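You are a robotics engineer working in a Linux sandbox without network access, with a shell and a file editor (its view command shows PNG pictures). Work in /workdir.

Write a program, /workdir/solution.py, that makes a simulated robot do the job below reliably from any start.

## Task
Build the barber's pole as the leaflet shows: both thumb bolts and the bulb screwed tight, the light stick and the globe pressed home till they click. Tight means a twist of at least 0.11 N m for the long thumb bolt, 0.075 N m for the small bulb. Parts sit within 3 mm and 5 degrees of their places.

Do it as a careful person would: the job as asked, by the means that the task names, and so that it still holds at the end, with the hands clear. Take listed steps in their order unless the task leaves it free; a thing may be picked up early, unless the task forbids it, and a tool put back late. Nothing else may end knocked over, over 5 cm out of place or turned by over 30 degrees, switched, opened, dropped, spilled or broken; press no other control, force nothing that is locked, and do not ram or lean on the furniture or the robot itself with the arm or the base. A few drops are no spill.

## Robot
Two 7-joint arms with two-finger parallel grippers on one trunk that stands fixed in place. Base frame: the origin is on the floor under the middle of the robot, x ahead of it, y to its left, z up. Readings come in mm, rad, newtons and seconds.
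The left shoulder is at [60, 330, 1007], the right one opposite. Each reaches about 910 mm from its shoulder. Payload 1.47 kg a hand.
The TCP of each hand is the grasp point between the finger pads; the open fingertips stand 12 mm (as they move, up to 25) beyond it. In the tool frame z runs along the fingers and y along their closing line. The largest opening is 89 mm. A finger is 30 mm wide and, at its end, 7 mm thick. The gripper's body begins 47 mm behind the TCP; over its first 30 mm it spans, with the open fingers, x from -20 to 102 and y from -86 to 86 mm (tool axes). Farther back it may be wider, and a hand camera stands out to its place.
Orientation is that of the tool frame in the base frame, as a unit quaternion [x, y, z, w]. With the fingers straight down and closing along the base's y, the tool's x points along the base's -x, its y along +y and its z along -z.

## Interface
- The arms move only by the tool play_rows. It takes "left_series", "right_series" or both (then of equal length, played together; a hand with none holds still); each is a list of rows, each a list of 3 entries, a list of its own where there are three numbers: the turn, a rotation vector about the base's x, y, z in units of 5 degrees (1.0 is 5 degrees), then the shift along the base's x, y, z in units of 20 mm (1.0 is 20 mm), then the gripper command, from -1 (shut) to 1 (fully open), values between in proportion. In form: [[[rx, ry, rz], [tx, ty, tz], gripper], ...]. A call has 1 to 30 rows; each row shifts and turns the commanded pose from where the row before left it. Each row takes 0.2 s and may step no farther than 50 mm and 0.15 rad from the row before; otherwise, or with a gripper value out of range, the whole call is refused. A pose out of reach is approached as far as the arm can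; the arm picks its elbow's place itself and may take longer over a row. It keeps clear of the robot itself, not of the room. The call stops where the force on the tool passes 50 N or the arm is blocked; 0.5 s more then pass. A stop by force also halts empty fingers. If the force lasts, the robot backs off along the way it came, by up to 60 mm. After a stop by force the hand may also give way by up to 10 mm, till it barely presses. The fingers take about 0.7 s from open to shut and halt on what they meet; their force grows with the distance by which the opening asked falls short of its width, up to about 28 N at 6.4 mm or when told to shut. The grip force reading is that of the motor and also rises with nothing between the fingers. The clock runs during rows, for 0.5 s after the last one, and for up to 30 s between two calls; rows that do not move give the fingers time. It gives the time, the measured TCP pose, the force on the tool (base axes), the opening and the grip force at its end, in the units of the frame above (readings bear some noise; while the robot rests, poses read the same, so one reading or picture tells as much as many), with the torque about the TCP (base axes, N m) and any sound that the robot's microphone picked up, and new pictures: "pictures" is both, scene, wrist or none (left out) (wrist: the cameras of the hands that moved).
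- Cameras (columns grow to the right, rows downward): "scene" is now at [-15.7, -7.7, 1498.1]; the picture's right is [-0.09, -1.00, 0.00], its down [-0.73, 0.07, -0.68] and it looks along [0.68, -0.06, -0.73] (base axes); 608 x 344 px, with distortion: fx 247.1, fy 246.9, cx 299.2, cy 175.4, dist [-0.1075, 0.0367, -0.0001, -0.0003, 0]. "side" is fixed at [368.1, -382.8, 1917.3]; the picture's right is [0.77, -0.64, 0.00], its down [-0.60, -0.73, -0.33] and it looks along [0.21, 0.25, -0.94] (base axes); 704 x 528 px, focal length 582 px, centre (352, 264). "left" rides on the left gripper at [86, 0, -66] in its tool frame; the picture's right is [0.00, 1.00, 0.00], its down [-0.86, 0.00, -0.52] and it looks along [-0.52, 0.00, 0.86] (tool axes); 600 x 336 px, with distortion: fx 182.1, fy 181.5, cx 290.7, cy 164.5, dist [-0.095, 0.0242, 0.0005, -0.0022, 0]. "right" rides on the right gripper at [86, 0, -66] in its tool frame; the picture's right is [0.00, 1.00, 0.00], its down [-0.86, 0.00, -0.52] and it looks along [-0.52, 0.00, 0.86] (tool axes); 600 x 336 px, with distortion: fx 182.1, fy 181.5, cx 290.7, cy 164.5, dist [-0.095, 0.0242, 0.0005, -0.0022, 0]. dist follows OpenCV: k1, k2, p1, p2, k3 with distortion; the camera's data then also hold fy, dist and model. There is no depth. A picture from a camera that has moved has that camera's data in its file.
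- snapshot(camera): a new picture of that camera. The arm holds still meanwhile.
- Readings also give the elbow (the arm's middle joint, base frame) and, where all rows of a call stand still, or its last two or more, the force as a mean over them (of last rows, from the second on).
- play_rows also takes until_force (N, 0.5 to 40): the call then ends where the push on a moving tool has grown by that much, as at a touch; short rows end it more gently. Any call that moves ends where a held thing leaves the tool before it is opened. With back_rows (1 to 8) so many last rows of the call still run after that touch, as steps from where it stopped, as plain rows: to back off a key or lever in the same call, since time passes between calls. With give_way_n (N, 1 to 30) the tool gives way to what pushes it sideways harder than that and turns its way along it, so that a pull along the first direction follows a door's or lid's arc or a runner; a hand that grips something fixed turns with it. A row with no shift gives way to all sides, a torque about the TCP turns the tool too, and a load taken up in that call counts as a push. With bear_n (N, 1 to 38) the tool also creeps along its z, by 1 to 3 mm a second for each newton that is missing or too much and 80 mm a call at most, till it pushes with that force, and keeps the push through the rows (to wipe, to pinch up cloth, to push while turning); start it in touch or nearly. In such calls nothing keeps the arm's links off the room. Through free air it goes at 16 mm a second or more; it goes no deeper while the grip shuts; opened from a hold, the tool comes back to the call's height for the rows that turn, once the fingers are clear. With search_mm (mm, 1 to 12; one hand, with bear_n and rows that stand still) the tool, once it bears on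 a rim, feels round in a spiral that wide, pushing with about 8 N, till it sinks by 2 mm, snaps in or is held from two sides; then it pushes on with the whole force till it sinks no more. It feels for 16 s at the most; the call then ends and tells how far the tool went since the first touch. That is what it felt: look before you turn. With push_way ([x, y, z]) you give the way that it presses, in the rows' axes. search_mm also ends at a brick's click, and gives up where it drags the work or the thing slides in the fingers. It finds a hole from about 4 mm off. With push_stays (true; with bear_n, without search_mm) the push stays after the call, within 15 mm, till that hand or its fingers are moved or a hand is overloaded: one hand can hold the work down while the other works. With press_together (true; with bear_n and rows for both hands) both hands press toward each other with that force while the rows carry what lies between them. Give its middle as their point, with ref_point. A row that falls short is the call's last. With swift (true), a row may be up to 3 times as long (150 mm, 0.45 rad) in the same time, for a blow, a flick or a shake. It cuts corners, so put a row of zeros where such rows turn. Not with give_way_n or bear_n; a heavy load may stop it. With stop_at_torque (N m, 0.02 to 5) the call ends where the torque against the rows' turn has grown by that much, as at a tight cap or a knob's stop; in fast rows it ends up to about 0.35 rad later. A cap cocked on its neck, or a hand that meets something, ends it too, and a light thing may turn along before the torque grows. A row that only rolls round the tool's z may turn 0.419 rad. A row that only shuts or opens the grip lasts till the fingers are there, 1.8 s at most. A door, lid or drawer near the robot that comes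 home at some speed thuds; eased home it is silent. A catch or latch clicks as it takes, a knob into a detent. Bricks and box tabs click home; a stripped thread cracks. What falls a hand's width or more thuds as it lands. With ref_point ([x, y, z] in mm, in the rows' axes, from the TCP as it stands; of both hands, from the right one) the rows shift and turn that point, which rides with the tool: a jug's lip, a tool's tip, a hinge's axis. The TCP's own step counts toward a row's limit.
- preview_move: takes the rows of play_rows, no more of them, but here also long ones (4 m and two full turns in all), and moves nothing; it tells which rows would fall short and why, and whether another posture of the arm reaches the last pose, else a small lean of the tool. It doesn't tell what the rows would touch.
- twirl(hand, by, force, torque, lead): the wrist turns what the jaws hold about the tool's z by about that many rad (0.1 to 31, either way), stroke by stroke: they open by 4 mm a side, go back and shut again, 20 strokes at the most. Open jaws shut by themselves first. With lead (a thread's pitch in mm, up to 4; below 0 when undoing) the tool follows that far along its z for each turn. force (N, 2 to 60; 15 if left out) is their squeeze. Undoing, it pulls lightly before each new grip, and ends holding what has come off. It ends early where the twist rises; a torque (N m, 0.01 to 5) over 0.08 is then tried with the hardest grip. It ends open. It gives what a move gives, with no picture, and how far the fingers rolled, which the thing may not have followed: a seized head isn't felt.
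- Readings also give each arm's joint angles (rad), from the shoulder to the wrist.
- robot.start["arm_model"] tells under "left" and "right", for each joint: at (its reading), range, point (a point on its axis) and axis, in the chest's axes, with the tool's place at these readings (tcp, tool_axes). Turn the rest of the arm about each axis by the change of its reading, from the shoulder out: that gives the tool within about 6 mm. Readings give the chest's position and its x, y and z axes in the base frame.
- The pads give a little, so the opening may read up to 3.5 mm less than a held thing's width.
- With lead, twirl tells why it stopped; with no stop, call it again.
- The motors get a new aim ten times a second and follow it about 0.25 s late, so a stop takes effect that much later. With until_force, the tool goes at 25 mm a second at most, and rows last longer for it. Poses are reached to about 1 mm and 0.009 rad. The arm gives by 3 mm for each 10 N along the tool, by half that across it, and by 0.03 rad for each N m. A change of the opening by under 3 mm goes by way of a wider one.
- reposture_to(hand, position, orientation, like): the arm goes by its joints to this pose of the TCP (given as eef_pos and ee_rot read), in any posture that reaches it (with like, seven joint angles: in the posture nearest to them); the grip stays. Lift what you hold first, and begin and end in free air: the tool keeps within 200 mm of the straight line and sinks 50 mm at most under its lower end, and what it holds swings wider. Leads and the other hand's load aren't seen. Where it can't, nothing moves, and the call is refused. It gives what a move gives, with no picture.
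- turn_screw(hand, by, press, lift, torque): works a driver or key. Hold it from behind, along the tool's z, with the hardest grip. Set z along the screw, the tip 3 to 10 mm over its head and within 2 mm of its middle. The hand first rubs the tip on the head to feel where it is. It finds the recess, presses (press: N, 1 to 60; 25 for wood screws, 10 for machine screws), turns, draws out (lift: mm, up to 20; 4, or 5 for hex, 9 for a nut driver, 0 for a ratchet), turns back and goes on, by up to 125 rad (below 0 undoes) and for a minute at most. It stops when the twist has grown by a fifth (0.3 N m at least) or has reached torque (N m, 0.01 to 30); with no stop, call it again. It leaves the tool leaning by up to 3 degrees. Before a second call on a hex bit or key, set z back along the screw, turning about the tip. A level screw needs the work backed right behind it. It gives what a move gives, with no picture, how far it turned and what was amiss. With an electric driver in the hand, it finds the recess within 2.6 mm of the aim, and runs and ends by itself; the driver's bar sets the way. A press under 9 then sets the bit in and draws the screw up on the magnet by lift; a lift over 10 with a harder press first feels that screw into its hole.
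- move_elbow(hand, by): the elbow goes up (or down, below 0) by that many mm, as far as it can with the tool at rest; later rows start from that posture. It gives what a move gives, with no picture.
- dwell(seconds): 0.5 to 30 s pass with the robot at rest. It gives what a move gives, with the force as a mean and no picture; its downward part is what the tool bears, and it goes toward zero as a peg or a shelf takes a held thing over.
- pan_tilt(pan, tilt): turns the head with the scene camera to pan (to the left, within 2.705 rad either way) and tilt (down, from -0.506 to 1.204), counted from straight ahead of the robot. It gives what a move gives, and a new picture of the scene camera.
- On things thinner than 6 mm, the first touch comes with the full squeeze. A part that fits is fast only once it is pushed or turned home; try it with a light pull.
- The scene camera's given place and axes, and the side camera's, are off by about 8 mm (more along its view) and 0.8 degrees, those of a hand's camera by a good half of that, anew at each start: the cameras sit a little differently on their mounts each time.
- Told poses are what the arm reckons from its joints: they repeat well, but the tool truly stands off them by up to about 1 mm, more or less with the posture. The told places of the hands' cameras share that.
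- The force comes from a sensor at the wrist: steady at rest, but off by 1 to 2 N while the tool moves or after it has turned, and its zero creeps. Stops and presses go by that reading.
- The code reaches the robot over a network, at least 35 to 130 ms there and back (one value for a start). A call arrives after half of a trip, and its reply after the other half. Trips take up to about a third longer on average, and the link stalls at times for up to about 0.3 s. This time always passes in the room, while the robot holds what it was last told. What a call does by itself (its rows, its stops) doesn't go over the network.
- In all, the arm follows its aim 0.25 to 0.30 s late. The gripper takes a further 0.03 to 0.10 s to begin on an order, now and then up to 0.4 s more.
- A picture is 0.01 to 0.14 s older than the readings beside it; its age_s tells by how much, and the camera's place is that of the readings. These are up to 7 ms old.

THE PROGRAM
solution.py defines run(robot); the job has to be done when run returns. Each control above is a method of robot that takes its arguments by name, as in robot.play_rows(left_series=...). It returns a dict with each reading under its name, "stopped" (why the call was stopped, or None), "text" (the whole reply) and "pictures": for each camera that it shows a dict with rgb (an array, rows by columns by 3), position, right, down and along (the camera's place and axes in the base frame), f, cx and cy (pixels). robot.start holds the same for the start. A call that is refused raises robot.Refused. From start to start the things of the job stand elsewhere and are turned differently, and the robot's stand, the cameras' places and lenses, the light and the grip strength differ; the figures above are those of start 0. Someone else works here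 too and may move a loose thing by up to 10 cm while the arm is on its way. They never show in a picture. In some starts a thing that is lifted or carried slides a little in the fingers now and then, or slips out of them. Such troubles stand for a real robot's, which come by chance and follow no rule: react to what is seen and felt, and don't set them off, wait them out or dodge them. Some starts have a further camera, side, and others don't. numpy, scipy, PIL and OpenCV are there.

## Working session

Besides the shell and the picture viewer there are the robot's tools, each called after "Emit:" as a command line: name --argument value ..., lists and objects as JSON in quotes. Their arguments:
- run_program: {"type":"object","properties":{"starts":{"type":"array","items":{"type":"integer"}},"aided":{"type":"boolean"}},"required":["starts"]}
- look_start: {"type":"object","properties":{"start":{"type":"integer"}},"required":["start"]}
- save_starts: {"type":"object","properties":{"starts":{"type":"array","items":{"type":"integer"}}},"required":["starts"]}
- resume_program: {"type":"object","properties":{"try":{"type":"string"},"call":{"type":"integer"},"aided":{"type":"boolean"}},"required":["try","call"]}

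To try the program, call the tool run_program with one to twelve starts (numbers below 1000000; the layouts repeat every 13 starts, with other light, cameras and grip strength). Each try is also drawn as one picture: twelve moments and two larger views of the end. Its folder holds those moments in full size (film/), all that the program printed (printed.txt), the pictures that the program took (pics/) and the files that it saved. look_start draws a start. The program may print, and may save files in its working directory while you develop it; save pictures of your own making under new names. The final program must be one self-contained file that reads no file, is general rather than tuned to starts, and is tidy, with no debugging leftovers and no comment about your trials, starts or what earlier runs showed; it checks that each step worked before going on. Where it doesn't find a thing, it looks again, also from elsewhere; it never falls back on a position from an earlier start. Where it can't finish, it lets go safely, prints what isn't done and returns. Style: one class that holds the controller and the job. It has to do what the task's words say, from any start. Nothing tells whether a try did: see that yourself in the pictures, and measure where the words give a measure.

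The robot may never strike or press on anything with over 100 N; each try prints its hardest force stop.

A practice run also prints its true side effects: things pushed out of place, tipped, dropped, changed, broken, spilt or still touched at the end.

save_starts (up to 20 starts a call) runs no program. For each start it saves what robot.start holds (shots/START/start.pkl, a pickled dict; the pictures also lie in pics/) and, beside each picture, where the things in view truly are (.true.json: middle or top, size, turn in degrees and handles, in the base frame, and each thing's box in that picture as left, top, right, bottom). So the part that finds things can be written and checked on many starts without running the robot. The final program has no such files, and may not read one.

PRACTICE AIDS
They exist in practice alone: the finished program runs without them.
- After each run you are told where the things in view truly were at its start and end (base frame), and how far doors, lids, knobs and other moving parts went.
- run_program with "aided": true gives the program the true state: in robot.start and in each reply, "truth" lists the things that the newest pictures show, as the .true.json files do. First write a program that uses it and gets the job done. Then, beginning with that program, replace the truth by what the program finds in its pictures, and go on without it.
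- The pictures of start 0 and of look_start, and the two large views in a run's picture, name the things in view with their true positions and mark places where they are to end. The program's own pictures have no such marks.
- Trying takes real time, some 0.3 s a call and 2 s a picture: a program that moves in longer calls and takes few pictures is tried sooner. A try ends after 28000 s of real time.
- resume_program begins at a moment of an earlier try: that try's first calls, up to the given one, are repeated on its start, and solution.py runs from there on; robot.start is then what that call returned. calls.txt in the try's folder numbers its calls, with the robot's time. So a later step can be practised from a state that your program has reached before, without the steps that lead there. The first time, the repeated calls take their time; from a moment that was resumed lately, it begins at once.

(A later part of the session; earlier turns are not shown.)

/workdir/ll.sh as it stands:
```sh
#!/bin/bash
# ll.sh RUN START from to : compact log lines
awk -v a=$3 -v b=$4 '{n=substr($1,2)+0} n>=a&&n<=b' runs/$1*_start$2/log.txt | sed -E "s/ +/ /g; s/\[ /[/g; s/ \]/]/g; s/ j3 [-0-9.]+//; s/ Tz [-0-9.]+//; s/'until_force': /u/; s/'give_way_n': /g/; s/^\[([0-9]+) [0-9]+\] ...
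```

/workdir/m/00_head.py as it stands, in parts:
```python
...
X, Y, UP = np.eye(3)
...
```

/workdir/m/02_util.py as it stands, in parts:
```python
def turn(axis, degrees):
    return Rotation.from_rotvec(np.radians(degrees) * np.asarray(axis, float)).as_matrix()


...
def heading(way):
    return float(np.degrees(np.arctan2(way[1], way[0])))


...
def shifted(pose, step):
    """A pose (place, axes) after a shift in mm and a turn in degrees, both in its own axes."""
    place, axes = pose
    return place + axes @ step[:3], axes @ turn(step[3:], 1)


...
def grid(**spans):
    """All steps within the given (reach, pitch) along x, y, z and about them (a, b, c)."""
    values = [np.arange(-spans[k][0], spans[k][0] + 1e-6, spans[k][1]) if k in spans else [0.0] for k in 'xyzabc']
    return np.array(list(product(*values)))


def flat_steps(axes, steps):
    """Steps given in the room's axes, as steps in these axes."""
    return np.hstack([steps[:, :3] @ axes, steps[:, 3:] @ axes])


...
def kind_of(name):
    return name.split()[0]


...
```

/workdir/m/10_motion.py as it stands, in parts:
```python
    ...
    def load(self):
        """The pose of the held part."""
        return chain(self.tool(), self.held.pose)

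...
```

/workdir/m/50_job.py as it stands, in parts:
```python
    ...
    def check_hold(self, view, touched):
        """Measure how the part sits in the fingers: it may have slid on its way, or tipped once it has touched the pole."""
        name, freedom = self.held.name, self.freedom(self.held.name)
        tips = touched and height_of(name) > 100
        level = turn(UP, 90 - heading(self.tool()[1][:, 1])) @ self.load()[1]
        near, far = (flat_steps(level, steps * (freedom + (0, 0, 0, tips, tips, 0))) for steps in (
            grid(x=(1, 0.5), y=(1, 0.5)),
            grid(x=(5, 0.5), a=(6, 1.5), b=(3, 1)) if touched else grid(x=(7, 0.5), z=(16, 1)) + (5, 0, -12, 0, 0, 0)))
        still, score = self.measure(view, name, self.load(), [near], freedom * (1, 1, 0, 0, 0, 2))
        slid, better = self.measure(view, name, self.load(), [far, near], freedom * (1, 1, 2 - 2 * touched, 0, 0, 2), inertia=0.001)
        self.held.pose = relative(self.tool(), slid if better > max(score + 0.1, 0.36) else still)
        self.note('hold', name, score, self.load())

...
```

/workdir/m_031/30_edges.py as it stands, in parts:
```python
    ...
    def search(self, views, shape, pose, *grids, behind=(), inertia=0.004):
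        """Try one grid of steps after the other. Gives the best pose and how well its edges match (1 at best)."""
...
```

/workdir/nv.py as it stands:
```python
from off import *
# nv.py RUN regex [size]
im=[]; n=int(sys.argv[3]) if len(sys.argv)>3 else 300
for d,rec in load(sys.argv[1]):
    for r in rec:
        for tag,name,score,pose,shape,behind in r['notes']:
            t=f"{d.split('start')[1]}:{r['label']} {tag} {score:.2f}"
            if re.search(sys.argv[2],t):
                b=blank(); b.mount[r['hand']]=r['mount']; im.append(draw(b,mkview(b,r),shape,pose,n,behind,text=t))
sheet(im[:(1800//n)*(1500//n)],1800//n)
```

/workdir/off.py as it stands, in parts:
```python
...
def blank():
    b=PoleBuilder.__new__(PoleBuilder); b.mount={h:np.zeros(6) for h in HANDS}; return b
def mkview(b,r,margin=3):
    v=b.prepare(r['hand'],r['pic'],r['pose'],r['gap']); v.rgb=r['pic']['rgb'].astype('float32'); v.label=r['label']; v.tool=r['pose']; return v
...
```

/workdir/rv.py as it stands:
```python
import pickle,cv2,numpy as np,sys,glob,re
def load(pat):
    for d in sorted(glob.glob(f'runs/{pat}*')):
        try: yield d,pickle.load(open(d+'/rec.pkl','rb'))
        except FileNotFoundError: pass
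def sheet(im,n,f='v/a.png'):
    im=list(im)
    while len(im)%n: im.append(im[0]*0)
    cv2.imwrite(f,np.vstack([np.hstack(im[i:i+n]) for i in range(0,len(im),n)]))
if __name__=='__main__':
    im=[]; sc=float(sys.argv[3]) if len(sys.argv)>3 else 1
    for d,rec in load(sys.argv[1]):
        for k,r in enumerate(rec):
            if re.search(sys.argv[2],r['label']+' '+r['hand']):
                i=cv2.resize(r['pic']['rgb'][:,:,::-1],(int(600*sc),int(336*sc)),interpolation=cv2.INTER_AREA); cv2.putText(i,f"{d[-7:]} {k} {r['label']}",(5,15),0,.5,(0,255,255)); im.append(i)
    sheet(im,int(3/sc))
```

```bash
cd /workdir; for s in 128 129 131 133 134 135; do echo $s; grep -h "\] tilt" runs/032_start$s/log.txt | sed -E 's/ +/ /g; s/\[ /[/g; s/ yaw [-0-9.]+//; s/ y-?[0-9]+ t/ t/; s/^\[([0-9]+) [0-9]+\] tilt/\1/; s/ \[[-0-9. ]+\] tilt//' | head -9 | paste - - -; done; python nv.py 032 '^(128|134|133).* tilt ' 300
```

```text
128
[109 202] sight ring 0.71 [0. 0.] T[0.4 -0.5 0. ] t0	[113 207] sight ring 0.59 [0. 0.] T[0.4 -0.1 0. ] t0	[115 209] hold ring 0.00 [-0. -0.1] T[0.4 -0.3 -0. ] t0
[118 218] hold ring 0.51 [0.1 -0.3] T[0.2 0.4 0.7] t0	[118 218] pole base 0.69 [0. 0.] T[0.4 0.3 0.4] t0	[118 218] mouth base 0.00 [0. 0.] T[0.5 0.5 0.4] t0
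[130 234] pole base 0.59 [0. 0.] T[0.3 -0. 0.4] t0	[130 234] seat ring dz -0.2 0.74 [-0.1 0. ] T[0.5 -0.1 0.6] t0	[136 244] sight stick 0.68 [0. 0.] T[-1.2 0.4 0. ] t0
129
[106 196] sight ring 0.75 [0. 0.] T[0.8 0.2 0. ] t0	[110 201] sight ring 0.59 [0. 0.] T[0.4 -0.1 0. ] t0	[112 202] hold ring 0.00 [0. 0.2] T[0.3 -0.3 -0. ] t0
[116 211] hold ring 0.52 [0. 0.2] T[-0.4 0.2 0.4] t0	[116 211] pole base 0.71 [0. 0.] T[0.5 0.5 0.6] t0	[116 211] mouth base 0.00 [0. 0.] T[0.6 0.4 0.6] t0
[128 228] pole base 0.58 [0. 0.] T[0.4 -0.6 0.6] t0	[128 228] seat ring dz -0.1 0.74 [-0.1 0. ] T[0.7 0.1 0.8] t0	[134 239] sight stick 0.68 [0. 0.] T[-0.3 -1.5 0. ] t0
131
[106 206] sight ring 0.67 [0. 0.] T[0. -0.6 0. ] t0	[110 212] sight ring 0.59 [0. 0.] T[-0.7 -0.6 0. ] t0	[112 213] hold ring 0.00 [0. -0.4] T[-0.9 -0. -0. ] t0
[116 224] hold ring 0.49 [-0. -0.1] T[-0.9 -0.2 -0.1] t0	[116 224] pole base 0.69 [0. 0.] T[0. 0.1 0.2] t0	[116 224] mouth base 0.00 [0. 0.] T[0.1 0.2 0.2] t0
[137 250] pole base 0.59 [0. 0.] T[-0.2 0.2 0.2] t0	[137 250] seat ring dz -0.1 0.74 [-0. 0.] T[0. -0.5 0.3] t0	[143 261] sight stick 0.69 [0. 0.] T[0. -0.2 0. ] t0
133
[107 204] sight ring 0.71 [0. 0.] T[-0.1 -0.9 0. ] t0	[111 210] sight ring 0.54 [0. 0.] T[-0.5 -0.9 0. ] t0	[113 211] hold ring 0.00 [0.1 0.4] T[-0.4 -0.9 0. ] t0
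[117 223] hold ring 0.48 [0.1 0.2] T[-0.7 -0.8 -0.6] t0	[117 223] pole base 0.67 [0. 0.] T[-0.5 -1.4 0.9] t0	[117 223] mouth base 0.00 [0. 0.] T[-0.6 -1.6 0.9] t0
[129 240] pole base 0.59 [0. 0.] T[-0.7 -1.6 0.9] t0	[129 240] seat ring dz -1.3 0.71 [-0.1 -0. ] T[-1.6 -1.2 2.1] t0	[135 252] sight stick 0.72 [0. 0.] T[1.4 -1.2 0. ] t0
134
[66 141] sight ring 0.72 [0. 0.] T[0.4 0. 0. ] t0	[70 146] sight ring 0.66 [0. 0.] T[0.5 0.2 0. ] t0	[72 148] hold ring 0.00 [-0. 0.] T[0.5 0.5 -0. ] t0
[76 162] hold ring 0.55 [-0. 0.] T[0.4 0. -0.2] t0	[76 162] pole base 0.68 [0. 0.] T[0.6 -0.3 -0. ] t0	[76 162] mouth base 0.00 [0. 0.] T[0.7 -0.2 -0. ] t0
[88 180] pole base 0.62 [0. 0.] T[0.2 -0.5 -0. ] t0	[88 180] seat ring dz 0.1 0.74 [0. -0.3] T[0.8 -0.3 -0.1] t0	[93 189] sight stick 0.63 [0. 0.] T[1.1 0.4 0. ] t0
135
[108 192] sight ring 0.74 [0. 0.] T[0.7 1.2 0. ] t0	[112 198] sight ring 0.66 [0. 0.] T[0.7 0.9 0. ] t0	[114 199] hold ring 0.00 [0.1 -0.3] T[1. 1.4 -0. ] t0
[117 204] hold ring 0.57 [0.2 0.3] T[0.5 1.5 -0.4] t0	[117 204] pole base 0.70 [0. 0.] T[0.7 2.3 -0.1] t0	[117 204] mouth base 0.00 [0. 0.] T[1. 2.4 -0.1] t0
[129 220] pole base 0.61 [0. 0.] T[0.7 2.8 -0.1] t0	[129 220] seat ring dz -0.4 0.72 [-0. -0.1] T[0.7 1.9 0.3] t0	[134 230] sight stick 0.73 [0. 0.] T[1.7 0.9 0. ] t0
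```

View /workdir/v/a.png

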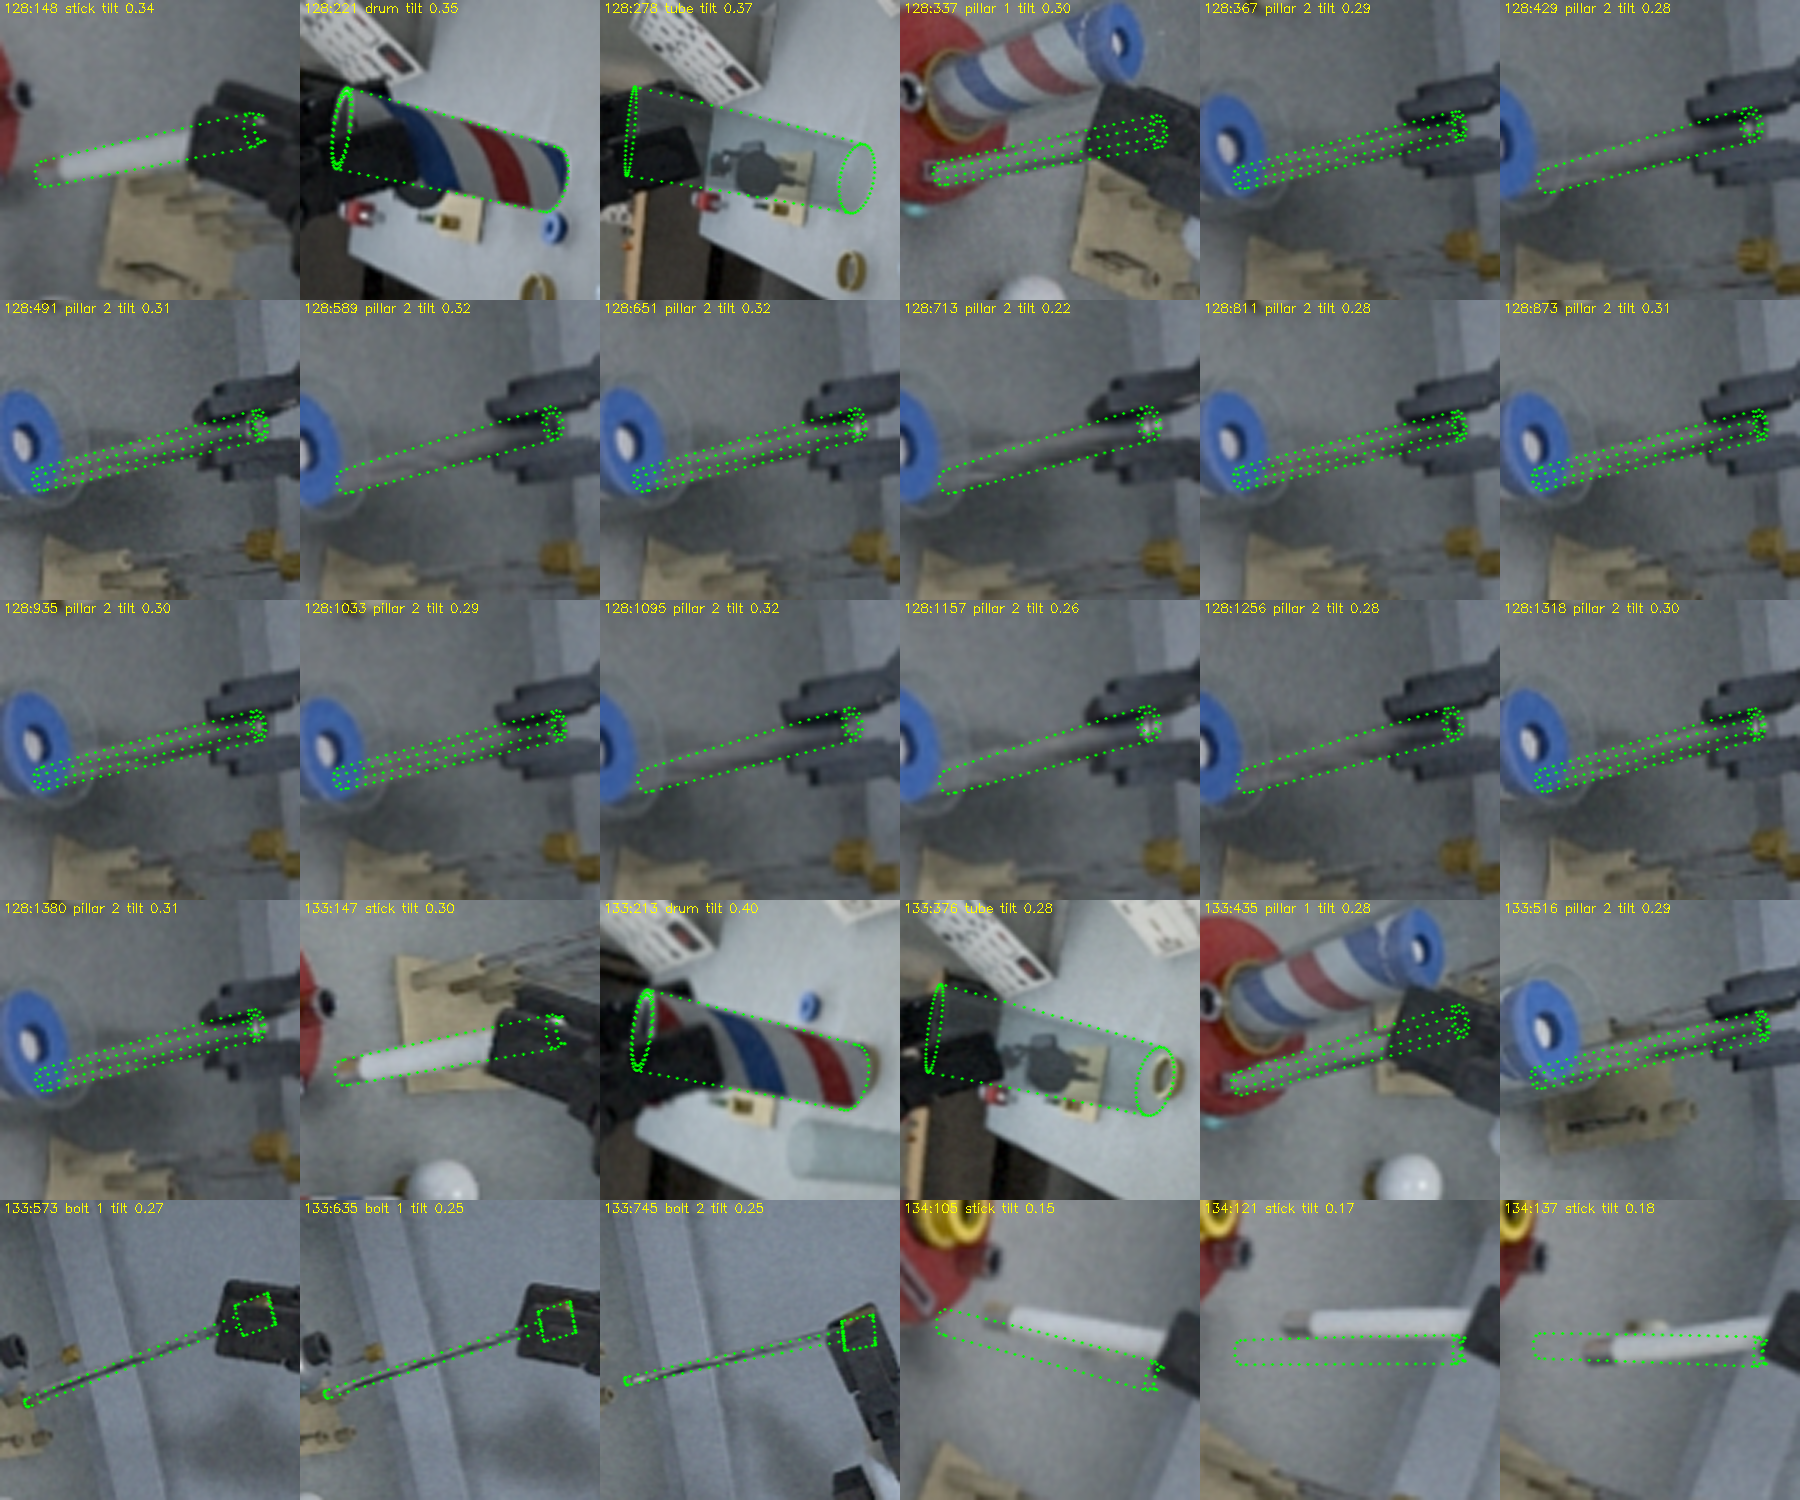

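```bash
cd /workdir; for s in 128 129 130 131 133 135; do echo $s; grep -hE "^\[[0-9 ]+\] tilt" runs/032_start$s/log.txt | sed -E 's/ +/ /g; s/\[ /[/g; s/ yaw [-0-9.]+//; s/ y-?[0-9]+ t/ t/; s/^\[([0-9]+) [0-9]+\] tilt//; s/ \[[-0-9. ]+\] tilt//; s/ T\[.*\]//' | head -9 | tr '\n' ';'; echo; done;  bash ll.sh 032 134 93 124 150
```

```text
128
 stick 0.34 [2.1 0.8] t0; drum 0.35 [0.7 -0.4] t0; tube 0.37 [-0.6 0.7] t0; pillar 1 0.30 [-0.2 0.1] t0; pillar 2 0.29 [-0.1 3.8] t1; pillar 2 0.28 [-0. 16.1] t3; pillar 2 0.31 [0. 5.1] t2; pillar 2 0.32 [0.1 13.7] t0; pillar 2 0.32 [0.1 8.5] t3;
129
 stick 0.29 [1.2 0.3] t0; drum 0.39 [0.1 -0.1] t0; tube 0.36 [0.1 -0.2] t0; pillar 1 0.31 [-0.1 0.1] t1; pillar 2 0.24 [0.5 5.3] t0; bolt 1 0.22 [-0.2 -0.2] t0; bolt 2 0.43 [-0.3 -0.1] t0;
130
 stick 0.30 [-2.3 -1. ] t1; drum 0.46 [0.2 0.1] t0; tube 0.40 [0.4 -0.1] t0; pillar 1 0.33 [-1.3 -0. ] t0; pillar 2 0.18 [0. -0.3] t0; bolt 1 0.24 [1.2 0.4] t0;
131
 stick 0.33 [-2.2 -1.2] t1; drum 0.42 [0.7 -0.4] t0; tube 0.34 [-0. -0.1] t1; pillar 1 0.32 [-1.1 0.2] t0; pillar 2 0.23 [0. 6.5] t0; bolt 1 0.18 [0.6 0.3] t0; bolt 2 0.23 [-0.4 -0.1] t1;
133
 stick 0.30 [0.5 0.5] t0; drum 0.40 [1. -0.2] t1; tube 0.28 [0.7 -0.1] t0; pillar 1 0.28 [2.1 0.2] t1; pillar 2 0.29 [-0.2 -0. ] t0; bolt 1 0.27 [1.3 1.4] t0; bolt 1 0.25 [-1.7 -1.1] t2; bolt 2 0.25 [-1.9 -0.6] t0;
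135
 stick 0.30 [1.8 1.3] t0; drum 0.34 [0.8 0.1] t1; tube 0.31 [-0.7 0.3] t0; pillar 1 0.33 [-0.7 0.2] t1; pillar 2 0.35 [-0.2 0.1] C[653.0, -62.0, 891.0] t180; bolt 1 0.27 [-0.2 0.2] t1; bolt 2 0.44 [0. -0.] t1;
93 sight stick 0.63 [200.9 -573.4 749] tilt [0 0] yaw -41.1 T[1.1 0.4 0] t0
94 r [199.8 -572.2 929] F [0.2 -0.4 0] gap 29.7 0.1 
95 r {u4} [198.9 -574.1 903.4] F [0.3 -0.3 -0.1] gap 29.7 0.0 
96 r {u4} [198.9 -574.6 874.2] F [-0.1 0.1 -0.1] gap 29.7 0.0 
97 sight stick 0.52 [201.3 -573.3 749] tilt [0 0] yaw -41.1 T[0.7 0.3 0] t0
98 r [198.9 -574.6 874.4] F [0 0 0.2] gap 14.0 25.8 
99 hold stick 0.00 [201.4 -572.7 749] tilt [0.1 -0.3] yaw -41.1 T[0.6 -0.3 0] t0
100 r [383.7 -441.5 930] F [0.2 0.1 -0.5] gap 13.6 26.3 foot [-113.7 -96.8 64.6] T[-0.7 -1 -1.6] t0 
101 r [483.9 -437.7 949.8] F [0.1 0.1 0] gap 13.6 26.0 foot [-45.2 -23.9 84.4] T[-0.6 -0.4 -1.4] t0 
102 r {u10} [483.2 -438.5 949.5] F [-0.1 -0.1 -0.3] gap 13.6 26.3 foot [-44.6 -26 84.1] T[0.5 -0.5 -1.1] t0 
103 hold stick 0.20 [475.3 -435.2 795.3] tilt [-0.2 0.1] yaw -75.2 T[11.7 -4.8 27.7] t0
104  l repo [486 -186.5 1002.6] F [4.1 -1.9 -1.3] gap 88.9 0.1 
106  l repo [509.6 330.9 1087] F [3.1 -2 -0.8] gap 88.9 0.1 
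106 tilt stick 0.15 [488.6 -438.8 795.7] tilt [-3.6 1.1] yaw -75.3 T[-1.6 -0.2 26.3] t0
106 pole base 0.61 [536.5 -452.5 740] tilt [0 0] yaw -44.8 T[0.5 -0.5 -0] t0
106 mouth base 0.00 [535.7 -452.6 740] tilt [0 0] yaw -45.0 T[1.3 -0.4 -0] t0
107 r {u5} [544.2 -457.1 977.3] F [-0.2 0.2 -0.1] gap 13.6 25.3 foot [0.9 -1 83.1] T[10.7 -4.1 26.9] t0 
108 r {u3} [544 -456.8 971.4] F [0.2 0.2 -0.1] gap 13.6 26.0 foot [0.5 -0.9 77.2] T[10.9 -4.5 26.8] t0 
109 r {u3} [544 -455 965.8] F [0 -0.2 -0.2] gap 13.6 25.9 foot [-0.7 0.4 71.6] T[10.9 -4.2 27.4] t0 
110 r {u3} [544.5 -457.2 961.8] F [0.2 0 -0.1] gap 13.6 26.3 foot [1.2 -0.8 67.6] T[11.4 -4 27.4] t0 
111 r {u3} [543.8 -456.1 930.4] F [0 -0.2 0.1] gap 13.6 26.0 foot [-0.1 -0.6 36.2] T[11.1 -4.1 26.8] t0 
112 r {u6} [544.8 -457.6 929.9] F [0.3 0.2 -0.2] gap 13.6 25.4 foot [1.7 -0.9 35.7] T[11.1 -3.7 27.3] t0 STOP
113 r {u10} [545.1 -456.7 929.8] F [0 0.2 0.6] gap 13.6 25.6 foot [1.2 -0 35.6] T[10.8 -3.6 27.4] t1 STOP
114 r {u15} [547.3 -458 930] F [-0.1 0.1 0.7] gap 13.6 25.2 foot [3.8 1 35.8] T[9.3 -3.6 27.2] t3 STOP
115 r {u20} [553.7 -459.8 929.7] F [-0.3 -0.2 1.3] gap 13.6 26.3 foot [11.3 5.6 35.4] T[4.7 -2.5 26.6] t6 STOP
116 r {u26} [559.4 -462 928.5] F [1.4 0.3 20.2] gap 13.6 25.6 foot [19.1 9.8 34.1] T[0.2 -1.9 27.9] t9 
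117 r [553.7 -459.3 967.7] F [-0.2 0 -0.2] gap 13.6 26.1 foot [11.4 5.9 73.4] T[3.5 -1.6 27.6] t8 
118 r {u10} [493.4 -442.9 978.6] F [-0.1 0.1 -0.1] gap 13.6 26.0 foot [-45.3 -27 84.4] T[4.8 -2.4 27.6] t9 
119 hold stick 0.35 [485.5 -441 824.4] tilt [-0.1 0.1] yaw -75.1 T[4.5 -1 27.6] t9
120  l repo [493.2 -189.5 1002] F [4 -1.6 -1.4] gap 88.9 0.0 
122  l repo [509.6 330.1 1087] F [3.7 -2.1 -0.9] gap 88.9 0.2 
122 tilt stick 0.17 [469.6 -436.7 826.2] tilt [9.6 -2.5] yaw -75.5 T[20.4 -5.3 25.8] t9
122 pole base 0.61 [536.3 -452.5 740] tilt [0 0] yaw -45.0 T[0.7 -0.5 -0] t0
122 mouth base 0.00 [535.5 -452.3 740] tilt [0 0] yaw -44.9 T[1.5 -0.7 -0] t0
123 r {u5} [543.5 -454.7 977] F [-0.1 0 -0.3] gap 13.6 26.1 foot [-0.4 -0.9 82.8] T[4.7 -1.2 27.1] t9 
124 r {u3} [543.4 -455.2 971.7] F [-0.2 -0.1 0] gap 13.6 25.7 foot [0.1 -1.1 77.5] T[4.5 -0.7 27.5] t9 
```

```bash
cd /workdir; cat mkh.py; cat t29.py; for s in 128 129 130 131 132 133 134 135; do grep -hE "\] hold stick 0.[1-9]" runs/032_start$s/log.txt | sed -E 's/ +/ /g; s/\[ /[/g; s/ yaw [-0-9.]+//; s/ y-?[0-9]+ t/ t/; s/^\[([0-9]+) [0-9]+\] hold stick/\1/; s/ \[[-0-9. ]+\] tilt \[[-0-9. ]+\]//' | head -7 | tr '\n' ';'; echo; done; python nv.py 032 '^(128|131|134):(1[0-4].|2[0-9].) stick hold' 300
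```

```text
from off import *
H=[]
for pat in('020','023','024','025','026','027','028','029','030','031','032','033','034'):
  for d,rec in load(pat):
    prev=None
    for r in rec:
        for tag,name,score,pose,shape,behind in r['notes']:
            if tag!='hold': continue
            if score==0: prev=relative(r['pose'],pose),r['mount'].copy(); continue
            if prev is None: continue
            hp=moved(prev[0],(r['mount'][0]-prev[1][0])*Y); p=chain(r['pose'],hp); prev=None
            T=[t for t in r['truth'] if t['name']==NAMES[name.split()[0]]]
            if not T: continue
            t=min(T,key=lambda t:norm(np.array(t['centre'][:2])-p[0][:2])); e=np.r_[t['centre'][:2],t['foot_top_z'][0]]-p[0]
            if norm(e)>40: continue
            H.append(dict(id=d[5:8]+':'+d.split('start')[1]+':'+r['label'],name=name,hp=hp,e=e,tilt=t['tilt'],r={a:r[a] for a in('label','hand','pose','gap','pic','mount')}))
big=[h for h in H if h['e'][2]<-6.5]; rest=[h for h in H if h['e'][2]>=-6.5 and h['id']>='027']
pickle.dump(big+rest,open('hold.pkl','wb')); print(len(H),len(big),len(rest))
for h in big: print(h['id'],h['e'],h['tilt'])
from off import *
H=pickle.load(open('hold.pkl','rb')); k=int(sys.argv[1])
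for i,h in enumerate(H):
    if i%2!=k: continue
    r=h['r']; b=blank(); b.hand=r['hand']; b.mount[b.hand]=r['mount']; b.tool=lambda hand=None:r['pose']; b.held=SimpleNamespace(name=h['name'],pose=h['hp']); p=b.load()[0]
    if len(sys.argv)>2 and i<9: b.check_hold(mkview(b,r),False); d=b.load()[0][2]-p[2]-h["e"][2]; d>6.5 and b.correct_hold(d)
    b.check_hold(mkview(b,r),len(sys.argv)>2); s,bt,st,sl=b.dbg
    if i<9 or bt>max(s+.1,.36): print(h['id'],f'{s:.2f} {bt:.2f} true',h['e'].round(1),'still',(st[0]-p).round(1),'slid',(sl[0]-p).round(1),np.degrees(sl[1][:2,2]).round())
```

View /workdir/v/a.png

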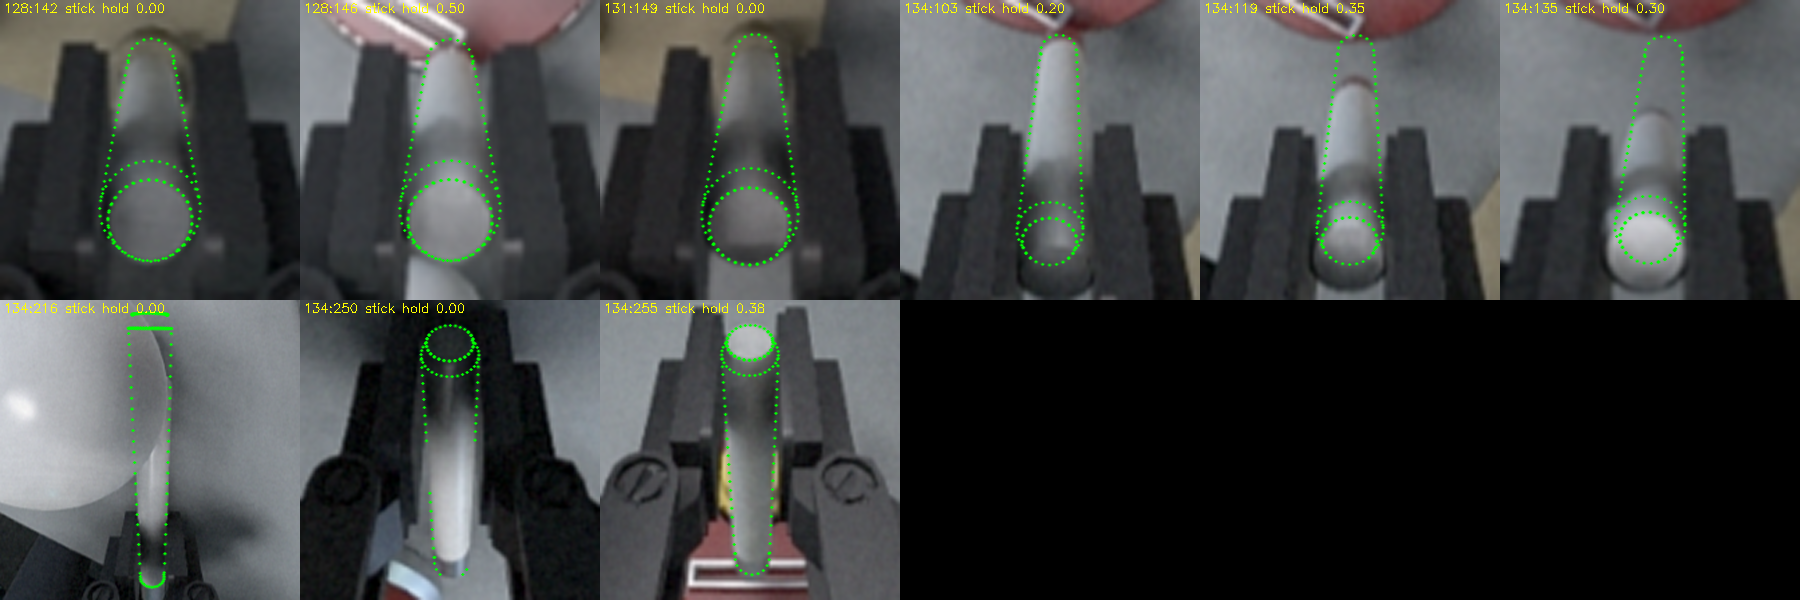

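```bash
cd /workdir; python mkh.py | head -1; sed -i 's/^        self.held.pose = relative(self.tool(), slid if better/        self.dbg = score, better, still, slid\n&/' m/50_job.py; sed -i 's/if i<9 or bt>max(s+.1,.36)/if h["e"][2]<-4.5 or bt>max(s+.05,.3) or s<.3/' t29.py; (python t29.py 0 > o0.txt & python t29.py 1 > o1.txt; wait); cat o0.txt o1.txt | sed -E 's/ +/ /g; s/\[ /[/g; s/ still \[[^]]*\]//; s/ \[[-0. ]*\]$//' | sort -k2,2
```

```text
730 12 495
025:56:344 bolt 1 0.17 0.38 true [-0.7 -0.3 -10.4] slid [-0.3 -0.6 -11.4]
027:52:474 bolt 2 0.53 0.63 true [1.2 0.7 -0.3] slid [0.8 0.2 -1.9]
027:57:464 bolt 2 0.58 0.65 true [2.5 1.5 4.6] slid [1. 0.7 3.5]
029:104:488 bolt 2 0.24 0.59 true [-1.8 -2. -19.7] slid [-2.8 -1.1 -20.8]
030:109:719 bolt 2 0.39 0.47 true [-1.7 0.3 -0.4] slid [-0.7 -0.4 -1.5]
030:111:685 bolt 1 0.40 0.56 true [3.7 2.6 -5.4] slid [0.5 0.2 -6. ]
030:114:1142 bolt 2 0.44 0.51 true [-0.4 -0.8 -0.5] slid [-1.4 -1. -0. ]
030:115:709 bolt 2 0.36 0.47 true [1.2 -0.6 -6.1] slid [-0.4 0.6 -6.1]
031:116:681 bolt 2 0.35 0.45 true [-8.4 -1.2 -6.6] slid [3.6 0.7 -10.3]
031:117:618 bolt 2 0.37 0.42 true [7.8 2.1 1. ] slid [-2.5 -0.9 1.3]
031:118:1065 bolt 2 0.75 0.84 true [0.7 -0.5 -3.6] slid [0.9 -0.1 -3.4]
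032:130:739 bolt 1 0.56 0.61 true [0.7 0.2 -2.4] slid [0.2 -0.3 -3.1]
032:133:743 bolt 2 0.48 0.54 true [-0.8 0. 1.3] slid [-1.8 -0.5 0.2]
030:109:895 bulb 0.55 0.63 true [-1.5 0.4 5.9] slid [-2.1 1.5 6.9]
030:110:777 bulb 0.25 0.41 true [3. 0.2 3.6] slid [1.8 1. 0.8] [1. 0.]
029:101:256 collar 0.76 0.84 true [-0.7 -0.2 -0.4] slid [0.4 0.1 1.8]
030:110:261 collar 0.76 0.83 true [0.5 -0.2 -0.5] slid [0.2 -0.1 1.2]
030:111:417 collar 0.70 0.78 true [0.3 0.6 -0.5] slid [0.5 0.4 1.4]
030:113:537 collar 0.75 0.81 true [-1.1 1.1 0.3] slid [-1.1 0.8 0.9]
030:115:255 collar 0.82 0.87 true [0.3 -0.6 -0.1] slid [-0.1 -0.1 1.2]
028:62:404 drum 0.57 0.72 true [0.1 -0.1 1.9] slid [-1.3 0.4 2.3]
029:103:177 drum 0.42 0.60 true [-2. 1.3 -3.4] slid [-3.2 2.4 -3.4]
032:131:238 drum 0.59 0.71 true [0.3 0.3 -3.6] slid [0.1 -0.2 -2.5]
027:52:613 globe 0.63 0.76 true [0.6 1. 0.1] slid [1.1 1.1 -0.3] [-0. 1.]
027:59:537 globe 0.62 0.70 true [-0.4 0.8 0.3] slid [-0.8 -0.2 -0.9]
029:100:540 globe 0.70 0.79 true [-1.6 -1.5 0.5] slid [-0.8 -1.4 0.2]
029:104:625 globe 0.68 0.75 true [-0.4 -0.5 -0.9] slid [-1.5 -1.9 -12. ]
029:105:561 globe 0.58 0.76 true [0.3 -0.4 -0.5] slid [-0.3 0.4 -1.9]
030:109:1019 globe 0.81 0.80 true [-1.8 -1.3 -5.2] slid [-0. 0.7 0.2]
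030:110:1209 globe 0.33 0.66 true [0.5 -3.4 -11. ] slid [-2. -1.2 -1.6] [2. -3.]
030:110:940 globe 0.49 0.64 true [1.1 4.4 -8. ] slid [1.9 1. -1.6] [-3. 7.]
030:111:1269 globe 0.75 0.75 true [-0.2 -0.1 -6.3] slid [0.1 -0. 0.3]
030:115:1074 globe 0.48 0.62 true [-0.8 0.7 -1.3] slid [-2.6 1.5 -4.5]
031:118:1448 globe 0.55 0.76 true [-0.6 1.4 -2.4] slid [0.3 0.1 -1.6] [-0. 1.]
032:129:700 globe 0.65 0.76 true [0.1 -0.1 -0.6] slid [0.4 0.4 -1.2]
032:133:830 globe 0.56 0.75 true [2. 0.4 -0.3] slid [-0.1 0.2 -2. ]
032:135:736 globe 0.63 0.71 true [0.6 2. -0. ] slid [-0.3 0.4 -1. ]
027:52:396 pillar 2 0.31 0.38 true [-1.5 1.9 1.3] slid [-0.4 3.7 1.6]
030:113:592 pillar 2 0.23 0.43 true [-0.4 1.6 -22.6] slid [0. 2.7 -20. ]
031:116:447 pillar 2 0.23 0.22 true [0.4 -0.1 0.2] slid [2.1 0.3 1.4]
032:133:514 pillar 2 0.33 0.43 true [0.6 -0.3 -0.5] slid [-0.2 -10.5 -19.6]
032:135:332 pillar 1 0.28 0.62 true [1.2 1.1 -14.6] slid [-1.1 0.1 -15.8]
027:57:677 plate 0.28 0.28 true [11.8 -0.8 2.2] slid [0.4 -0. -0. ]
029:101:634 plate 0.33 0.33 true [3. -0.3 -14.6] slid [-1.1 0. -0. ]
029:101:837 plate 0.48 0.48 true [0.5 -0.3 -14.5] slid [-0.3 0. -0. ]
029:106:567 plate 0.22 0.22 true [12.5 -0.8 -0.5] slid [0.1 -0. -0. ]
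031:122:794 plate 0.32 0.60 true [1.3 1.1 1. ] slid [2.6 0. 0. ]
032:129:725 plate 0.39 0.50 true [2.5 1.1 -0.2] slid [3.4 0. 0. ]
032:135:850 plate 0.47 0.53 true [-1.1 0.9 -2.2] slid [-4. -0. 0.]
027:52:118 ring 0.25 0.55 true [-1. 1.6 2.3] slid [-1.7 1.7 2.1]
030:111:115 ring 0.21 0.47 true [-3.5 1.5 -1.2] slid [-2.7 0.8 -0. ]
031:118:255 ring 0.31 0.50 true [-2.5 3.4 -1.8] slid [-1.8 3.5 -1.1]
027:69:163 stick 0.15 0.30 true [1.4 -1.3 1.9] slid [-12.6 2.7 -15.4]
027:82:166 stick 0.17 0.29 true [-9.3 0.5 -21. ] slid [-12.1 3.4 -16.5]
032:134:103 stick 0.20 0.38 true [0.5 -0.5 -1.1] slid [-11.2 4.3 -28.8]
032:134:255 stick 0.38 0.50 true [-1.2 0.7 -2.3] slid [-0.2 -1. -3.3]
028:61:584 tube 0.30 0.32 true [1.1 -1.7 -0.7] slid [0.6 0.3 -5.6]
029:103:230 tube 0.36 0.51 true [0.4 -0.6 -2.1] slid [1. -0.4 -2. ]
030:110:234 tube 0.50 0.57 true [0. 0.8 0.3] slid [0.1 -0.2 1.4]
030:113:304 tube 0.08 0.48 true [-7.8 5.4 -14.2] slid [-6.8 4.3 -12.9]
031:113:298 tube 0.20 0.54 true [-4.4 3.1 -14.9] slid [-3.5 2.1 -14. ]
```

```bash
cd /workdir; cat > t32.py <<'EOF'
from off import *
import os
if not os.path.exists('side.pkl') or len(sys.argv)>1:
    S=[]
    for pat in sys.argv[1:]:
      for d,rec in load(pat):
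        for q,r in zip(rec,rec[1:]):
            for tag,name,score,pose,shape,behind in r['notes']:
                if tag=='tilt': S.append((d.split('start')[1]+':'+r['label'],name,q['pose'],q['notes'][0][3],{a:r[a] for a in('label','hand','pose','gap','pic','mount')}))
    pickle.dump(S,open('side.pkl','wb'))
for id,name,tool,load_,r in pickle.load(open('side.pkl','rb')):
    if kind_of(name)!='bolt': continue
    b=blank(); b.mount[r['hand']]=r['mount']; v=mkview(b,r); top=shifted(load_,173*np.eye(6)[2]); level=turn(UP,90-heading(tool[1][:,1]))@top[1]; o=''
    for rad in (3,2.4,1.9,1.4):
        grids=[flat_steps(level,s*grid(x=(5,1),b=(15,.5))) for s in (1,.2)]
        p,sc=b.search([v],[('rod',0,0,-173,-35,rad,0)],top,*grids,inertia=.001)
        L=turn(UP,90-heading(tool[1][:,1])); o+=f' | {sc:.2f} {np.degrees((L@(p[1][:,2]-top[1][:,2]))[0]):5.1f} x{(L@(p[0]-top[0]))[0]:4.1f}'
    print(id,f'{heading(tool[1][:,1]):.0f}',o)
EOF
python t32.py 032; grep -hE "^\[[0-9 ]+\] tilt" runs/032_start134/log.txt | sed -E 's/ +/ /g; s/\[ /[/g; s/ yaw [-0-9.]+//; s/ y-?[0-9]+ t/ t/; s/^\[([0-9]+) [0-9]+\] tilt/\1/; s/ \[[-0-9. ]+\] tilt//' | sed -n 4,9p
```

```text
129:410 bolt 1 -50  | 0.43  -0.7 x 2.0 | 0.45  -1.5 x 1.0 | 0.43  -1.1 x 1.8 | 0.39  -3.9 x-5.4
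129:623 bolt 2 -111  | 0.55  -0.2 x-0.6 | 0.55  -0.1 x-0.2 | 0.49  -0.2 x-0.4 | 0.44   1.9 x 5.6
130:741 bolt 1 -60  | 0.43  -0.9 x-0.6 | 0.46  -1.0 x-0.6 | 0.43  -0.8 x-0.2 | 0.39   2.8 x 6.0
131:457 bolt 1 -51  | 0.33   0.9 x 3.0 | 0.35  -1.9 x-0.8 | 0.36  -1.3 x 0.2 | 0.31  -1.5 x 0.2
131:513 bolt 2 -71  | 0.47   0.6 x 3.6 | 0.47   1.6 x 6.0 | 0.47   1.6 x 6.0 | 0.45   1.4 x 6.0
133:573 bolt 1 -50  | 0.37  -1.7 x-2.4 | 0.41  -1.0 x-1.2 | 0.43   0.3 x 1.4 | 0.45   2.2 x 5.6
133:635 bolt 1 -50  | 0.39   2.7 x 1.2 | 0.45   2.1 x 0.6 | 0.47   1.4 x-0.8 | 0.41   1.5 x-0.8
133:745 bolt 2 -70  | 0.35   0.6 x-1.2 | 0.35   0.6 x-0.6 | 0.34   0.9 x 0.0 | 0.30  -0.5 x-2.2
135:534 bolt 1 -49  | 0.49  -1.2 x-1.8 | 0.50  -1.3 x-2.0 | 0.47  -0.3 x-0.4 | 0.46   2.0 x 4.2
135:648 bolt 2 -100  | 0.62   0.0 x 1.0 | 0.61  -0.1 x 1.0 | 0.56   0.3 x 2.0 | 0.47   0.5 x 2.8
258 stick 0.35 [-3. 2.7] T[-10.7 11.3 0.7] t0
320 stick 0.32 [1.9 -1.4] T[-3.9 6. -0. ] t6
382 stick 0.35 [0.7 -0.6] T[-5.3 7. -0.1] t4
479 stick 0.28 [-1.7 0.4] T[-9.4 1.9 0.4] t0
541 stick 0.25 [-0.1 -0. ] T[-7.6 1.8 0.1] t3
606 stick 0.30 [1.6 -0.4] T[-5.3 1.4 0.5] t4
```

```bash
cd /workdir; bash ll.sh 032 134 440 480 150 | grep -v "^[0-9]* *[lr] " ; python nv.py 032 '^(134):(4[5-9].|9.|7[01].) stick (hold|sight)' 300
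```

```text
444 MOVED light stick [612 -305 804] [609 -304 804] tilt 0 tcp [598.5 -296.4 861.2]
462 examine stick 0.65 [608 -303.9 740] tilt [0 0] yaw -9.4 T[1 -0.1 0] t0
462 mid [608 -303.9 804] az 0 tilt 0.0
462 PLAN stick right lean 30 take 1 put 30 0.3s None cant 0 w14
467 sight stick 0.69 [608.1 -304.1 740] tilt [0 0] yaw -9.4 T[0.9 0.1 0] t0
471 sight stick 0.60 [608.2 -304.3 740] tilt [0 0] yaw -9.4 T[0.8 0.3 0] t0
473 hold stick 0.00 [608.4 -304.2 740] tilt [-0 0.1] yaw -9.4 T[0.6 0.2 0] t1
476 hold stick 0.52 [493.6 -436 824.5] tilt [0.1 0] yaw -20.4 T[0.4 0 -0.5] t0
479 tilt stick 0.28 [503.4 -437.9 824.6] tilt [-1.7 0.4] yaw -20.4 T[-9.4 1.9 0.4] t0
479 pole base 0.55 [537.5 -451.8 740] tilt [0 0] yaw -44.8 T[-0.5 -1.2 -0] t0
479 mouth base 0.00 [536.5 -453.3 740] tilt [0 0] yaw -45.0 T[0.5 0.3 -0] t0
```

View /workdir/v/a.png

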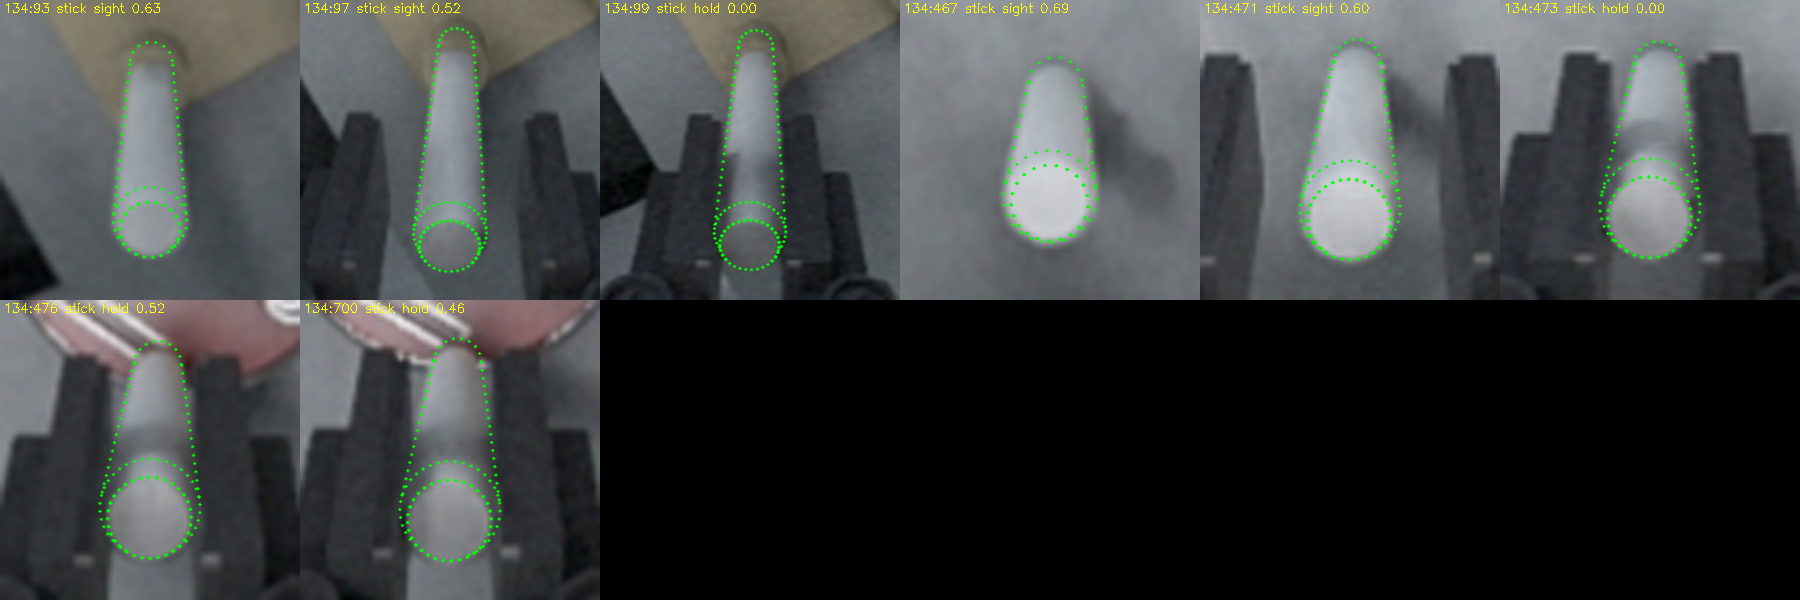

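```bash
cd /workdir; grep -E "PLAN crown|PLAN bolt 1|RESULT ok crown" runs/032_start130/log.txt | cut -c1-90; grep -E " crown " runs/032_start130/log.txt | grep -E "hold|walls|sight|MOVED" | sed -E 's/ +/ /g; s/\[ /[/g' | head -14 | cut -c1-130; grep -E "DROP|examine|scan pillar" runs/032_start132/log.txt | sed -E 's/ +/ /g; s/\[ /[/g' | head -6 | cut -c1-130
```

```text
[459 797] PLAN crown right lean 30 take 28 put 20 1.2s None cant 0 w23
[670 1054] PLAN crown right lean 30 take 39 put 20 0.4s None cant 0 w23
[695 1114] RESULT ok crown 2
[695 1114] PLAN bolt 1 right lean 30 take 23 put 30 0.9s None cant 0 w20
[724 1154] PLAN bolt 1 right lean 30 take 42 put 30 1.3s None cant 0 w20
[464 809] sight crown 0.50 [571.8 -35.6 740. ] tilt [0. 0.] yaw 8.2 T[1.2 -0.4 0. ] y8 t0
[467 814] sight crown 0.48 [571.7 -35.6 740. ] tilt [0. 0.] yaw 7.5 T[1.3 -0.4 0. ] y8 t0
[469 815] hold crown 0.00 [571.4 -35.2 740. ] tilt [0. -0.] yaw 7.9 T[1.6 0.2 0. ] y9 t0
[472 823] hold crown 0.56 [641.4 -112. 947.2] tilt [-0.1 0. ] yaw 0.8 T[0.6 -0. -0.2] y1 t0
[528 882] walls crown 0.12 [701. -91.1 925.9] tilt [0. -0.2] yaw -0.3 T[0. 0.1 -5.9] y4 t0
[531 886] hold crown 0.29 [643. -111.3 947.9] tilt [0.2 0.4] yaw 1.7 T[0. 0.3 -6.9] y4 t1
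[587 946] walls crown 0.04 [700.3 -89.7 925.7] tilt [-0.2 -0.3] yaw 0.1 T[-0.3 0.7 -5.7] y3 t0
[590 950] hold crown 0.32 [640.8 -109.3 947.4] tilt [0.3 0.2] yaw 0.9 T[0.2 0.3 -6.4] y3 t1
[646 1010] walls crown 0.06 [700.6 -89.4 925. ] tilt [-0.2 -0.2] yaw -0.1 T[-0.6 0.4 -5. ] y2 t1
[676 1085] sight crown 0.54 [557.7 61.3 740. ] tilt [0. 0.] yaw 18.9 T[1.3 -0.3 0. ] y19 t0
[679 1089] sight crown 0.52 [557.7 61.6 740. ] tilt [0. 0.] yaw 18.8 T[1.3 -0.6 0. ] y19 t0
[681 1091] hold crown 0.00 [557.2 62.1 740. ] tilt [-0. 0.] yaw 19.2 T[0.8 -0.1 0. ] y20 t0
[684 1099] hold crown 0.57 [641.4 -111.6 947. ] tilt [-0.1 0.2] yaw 0.4 T[0.6 0.6 0. ] y1 t0
[343 596] DROP pillar 2 12
[360 616] examine pillar 2 0.20 [712.2 -315.7 749. ] tilt [-0. 0.] yaw 2.6 T[-43.2 57.7 -0. ] y-11 t0
[389 648] scan pillar 2 0.04 [550.4 143.4 744.8] [-0.1 1. 0. ] yaw 96 T[149.6 -89.4 39.2] y2 t0 2nd 0.03 12.8s
[389 648] scan pillar 2 0.15 [622.4 -291.6 738.3] [0. 0. 1.] yaw 0 T[46.6 33.6 10.7] y-11 t0 2nd 0.14 1.4s
[406 686] examine pillar 2 0.15 [625.7 -307.8 738.3] tilt [-8.8 2.9] yaw -7.5 T[43.3 49.8 10.7] y-11 t0
[424 708] scan pillar 2 0.06 [550.4 144.9 744.8] [-0.1 1. 0. ] yaw 96 T[149.6 -90.9 39.2] y2 t0 2nd 0.05 5.2s
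```

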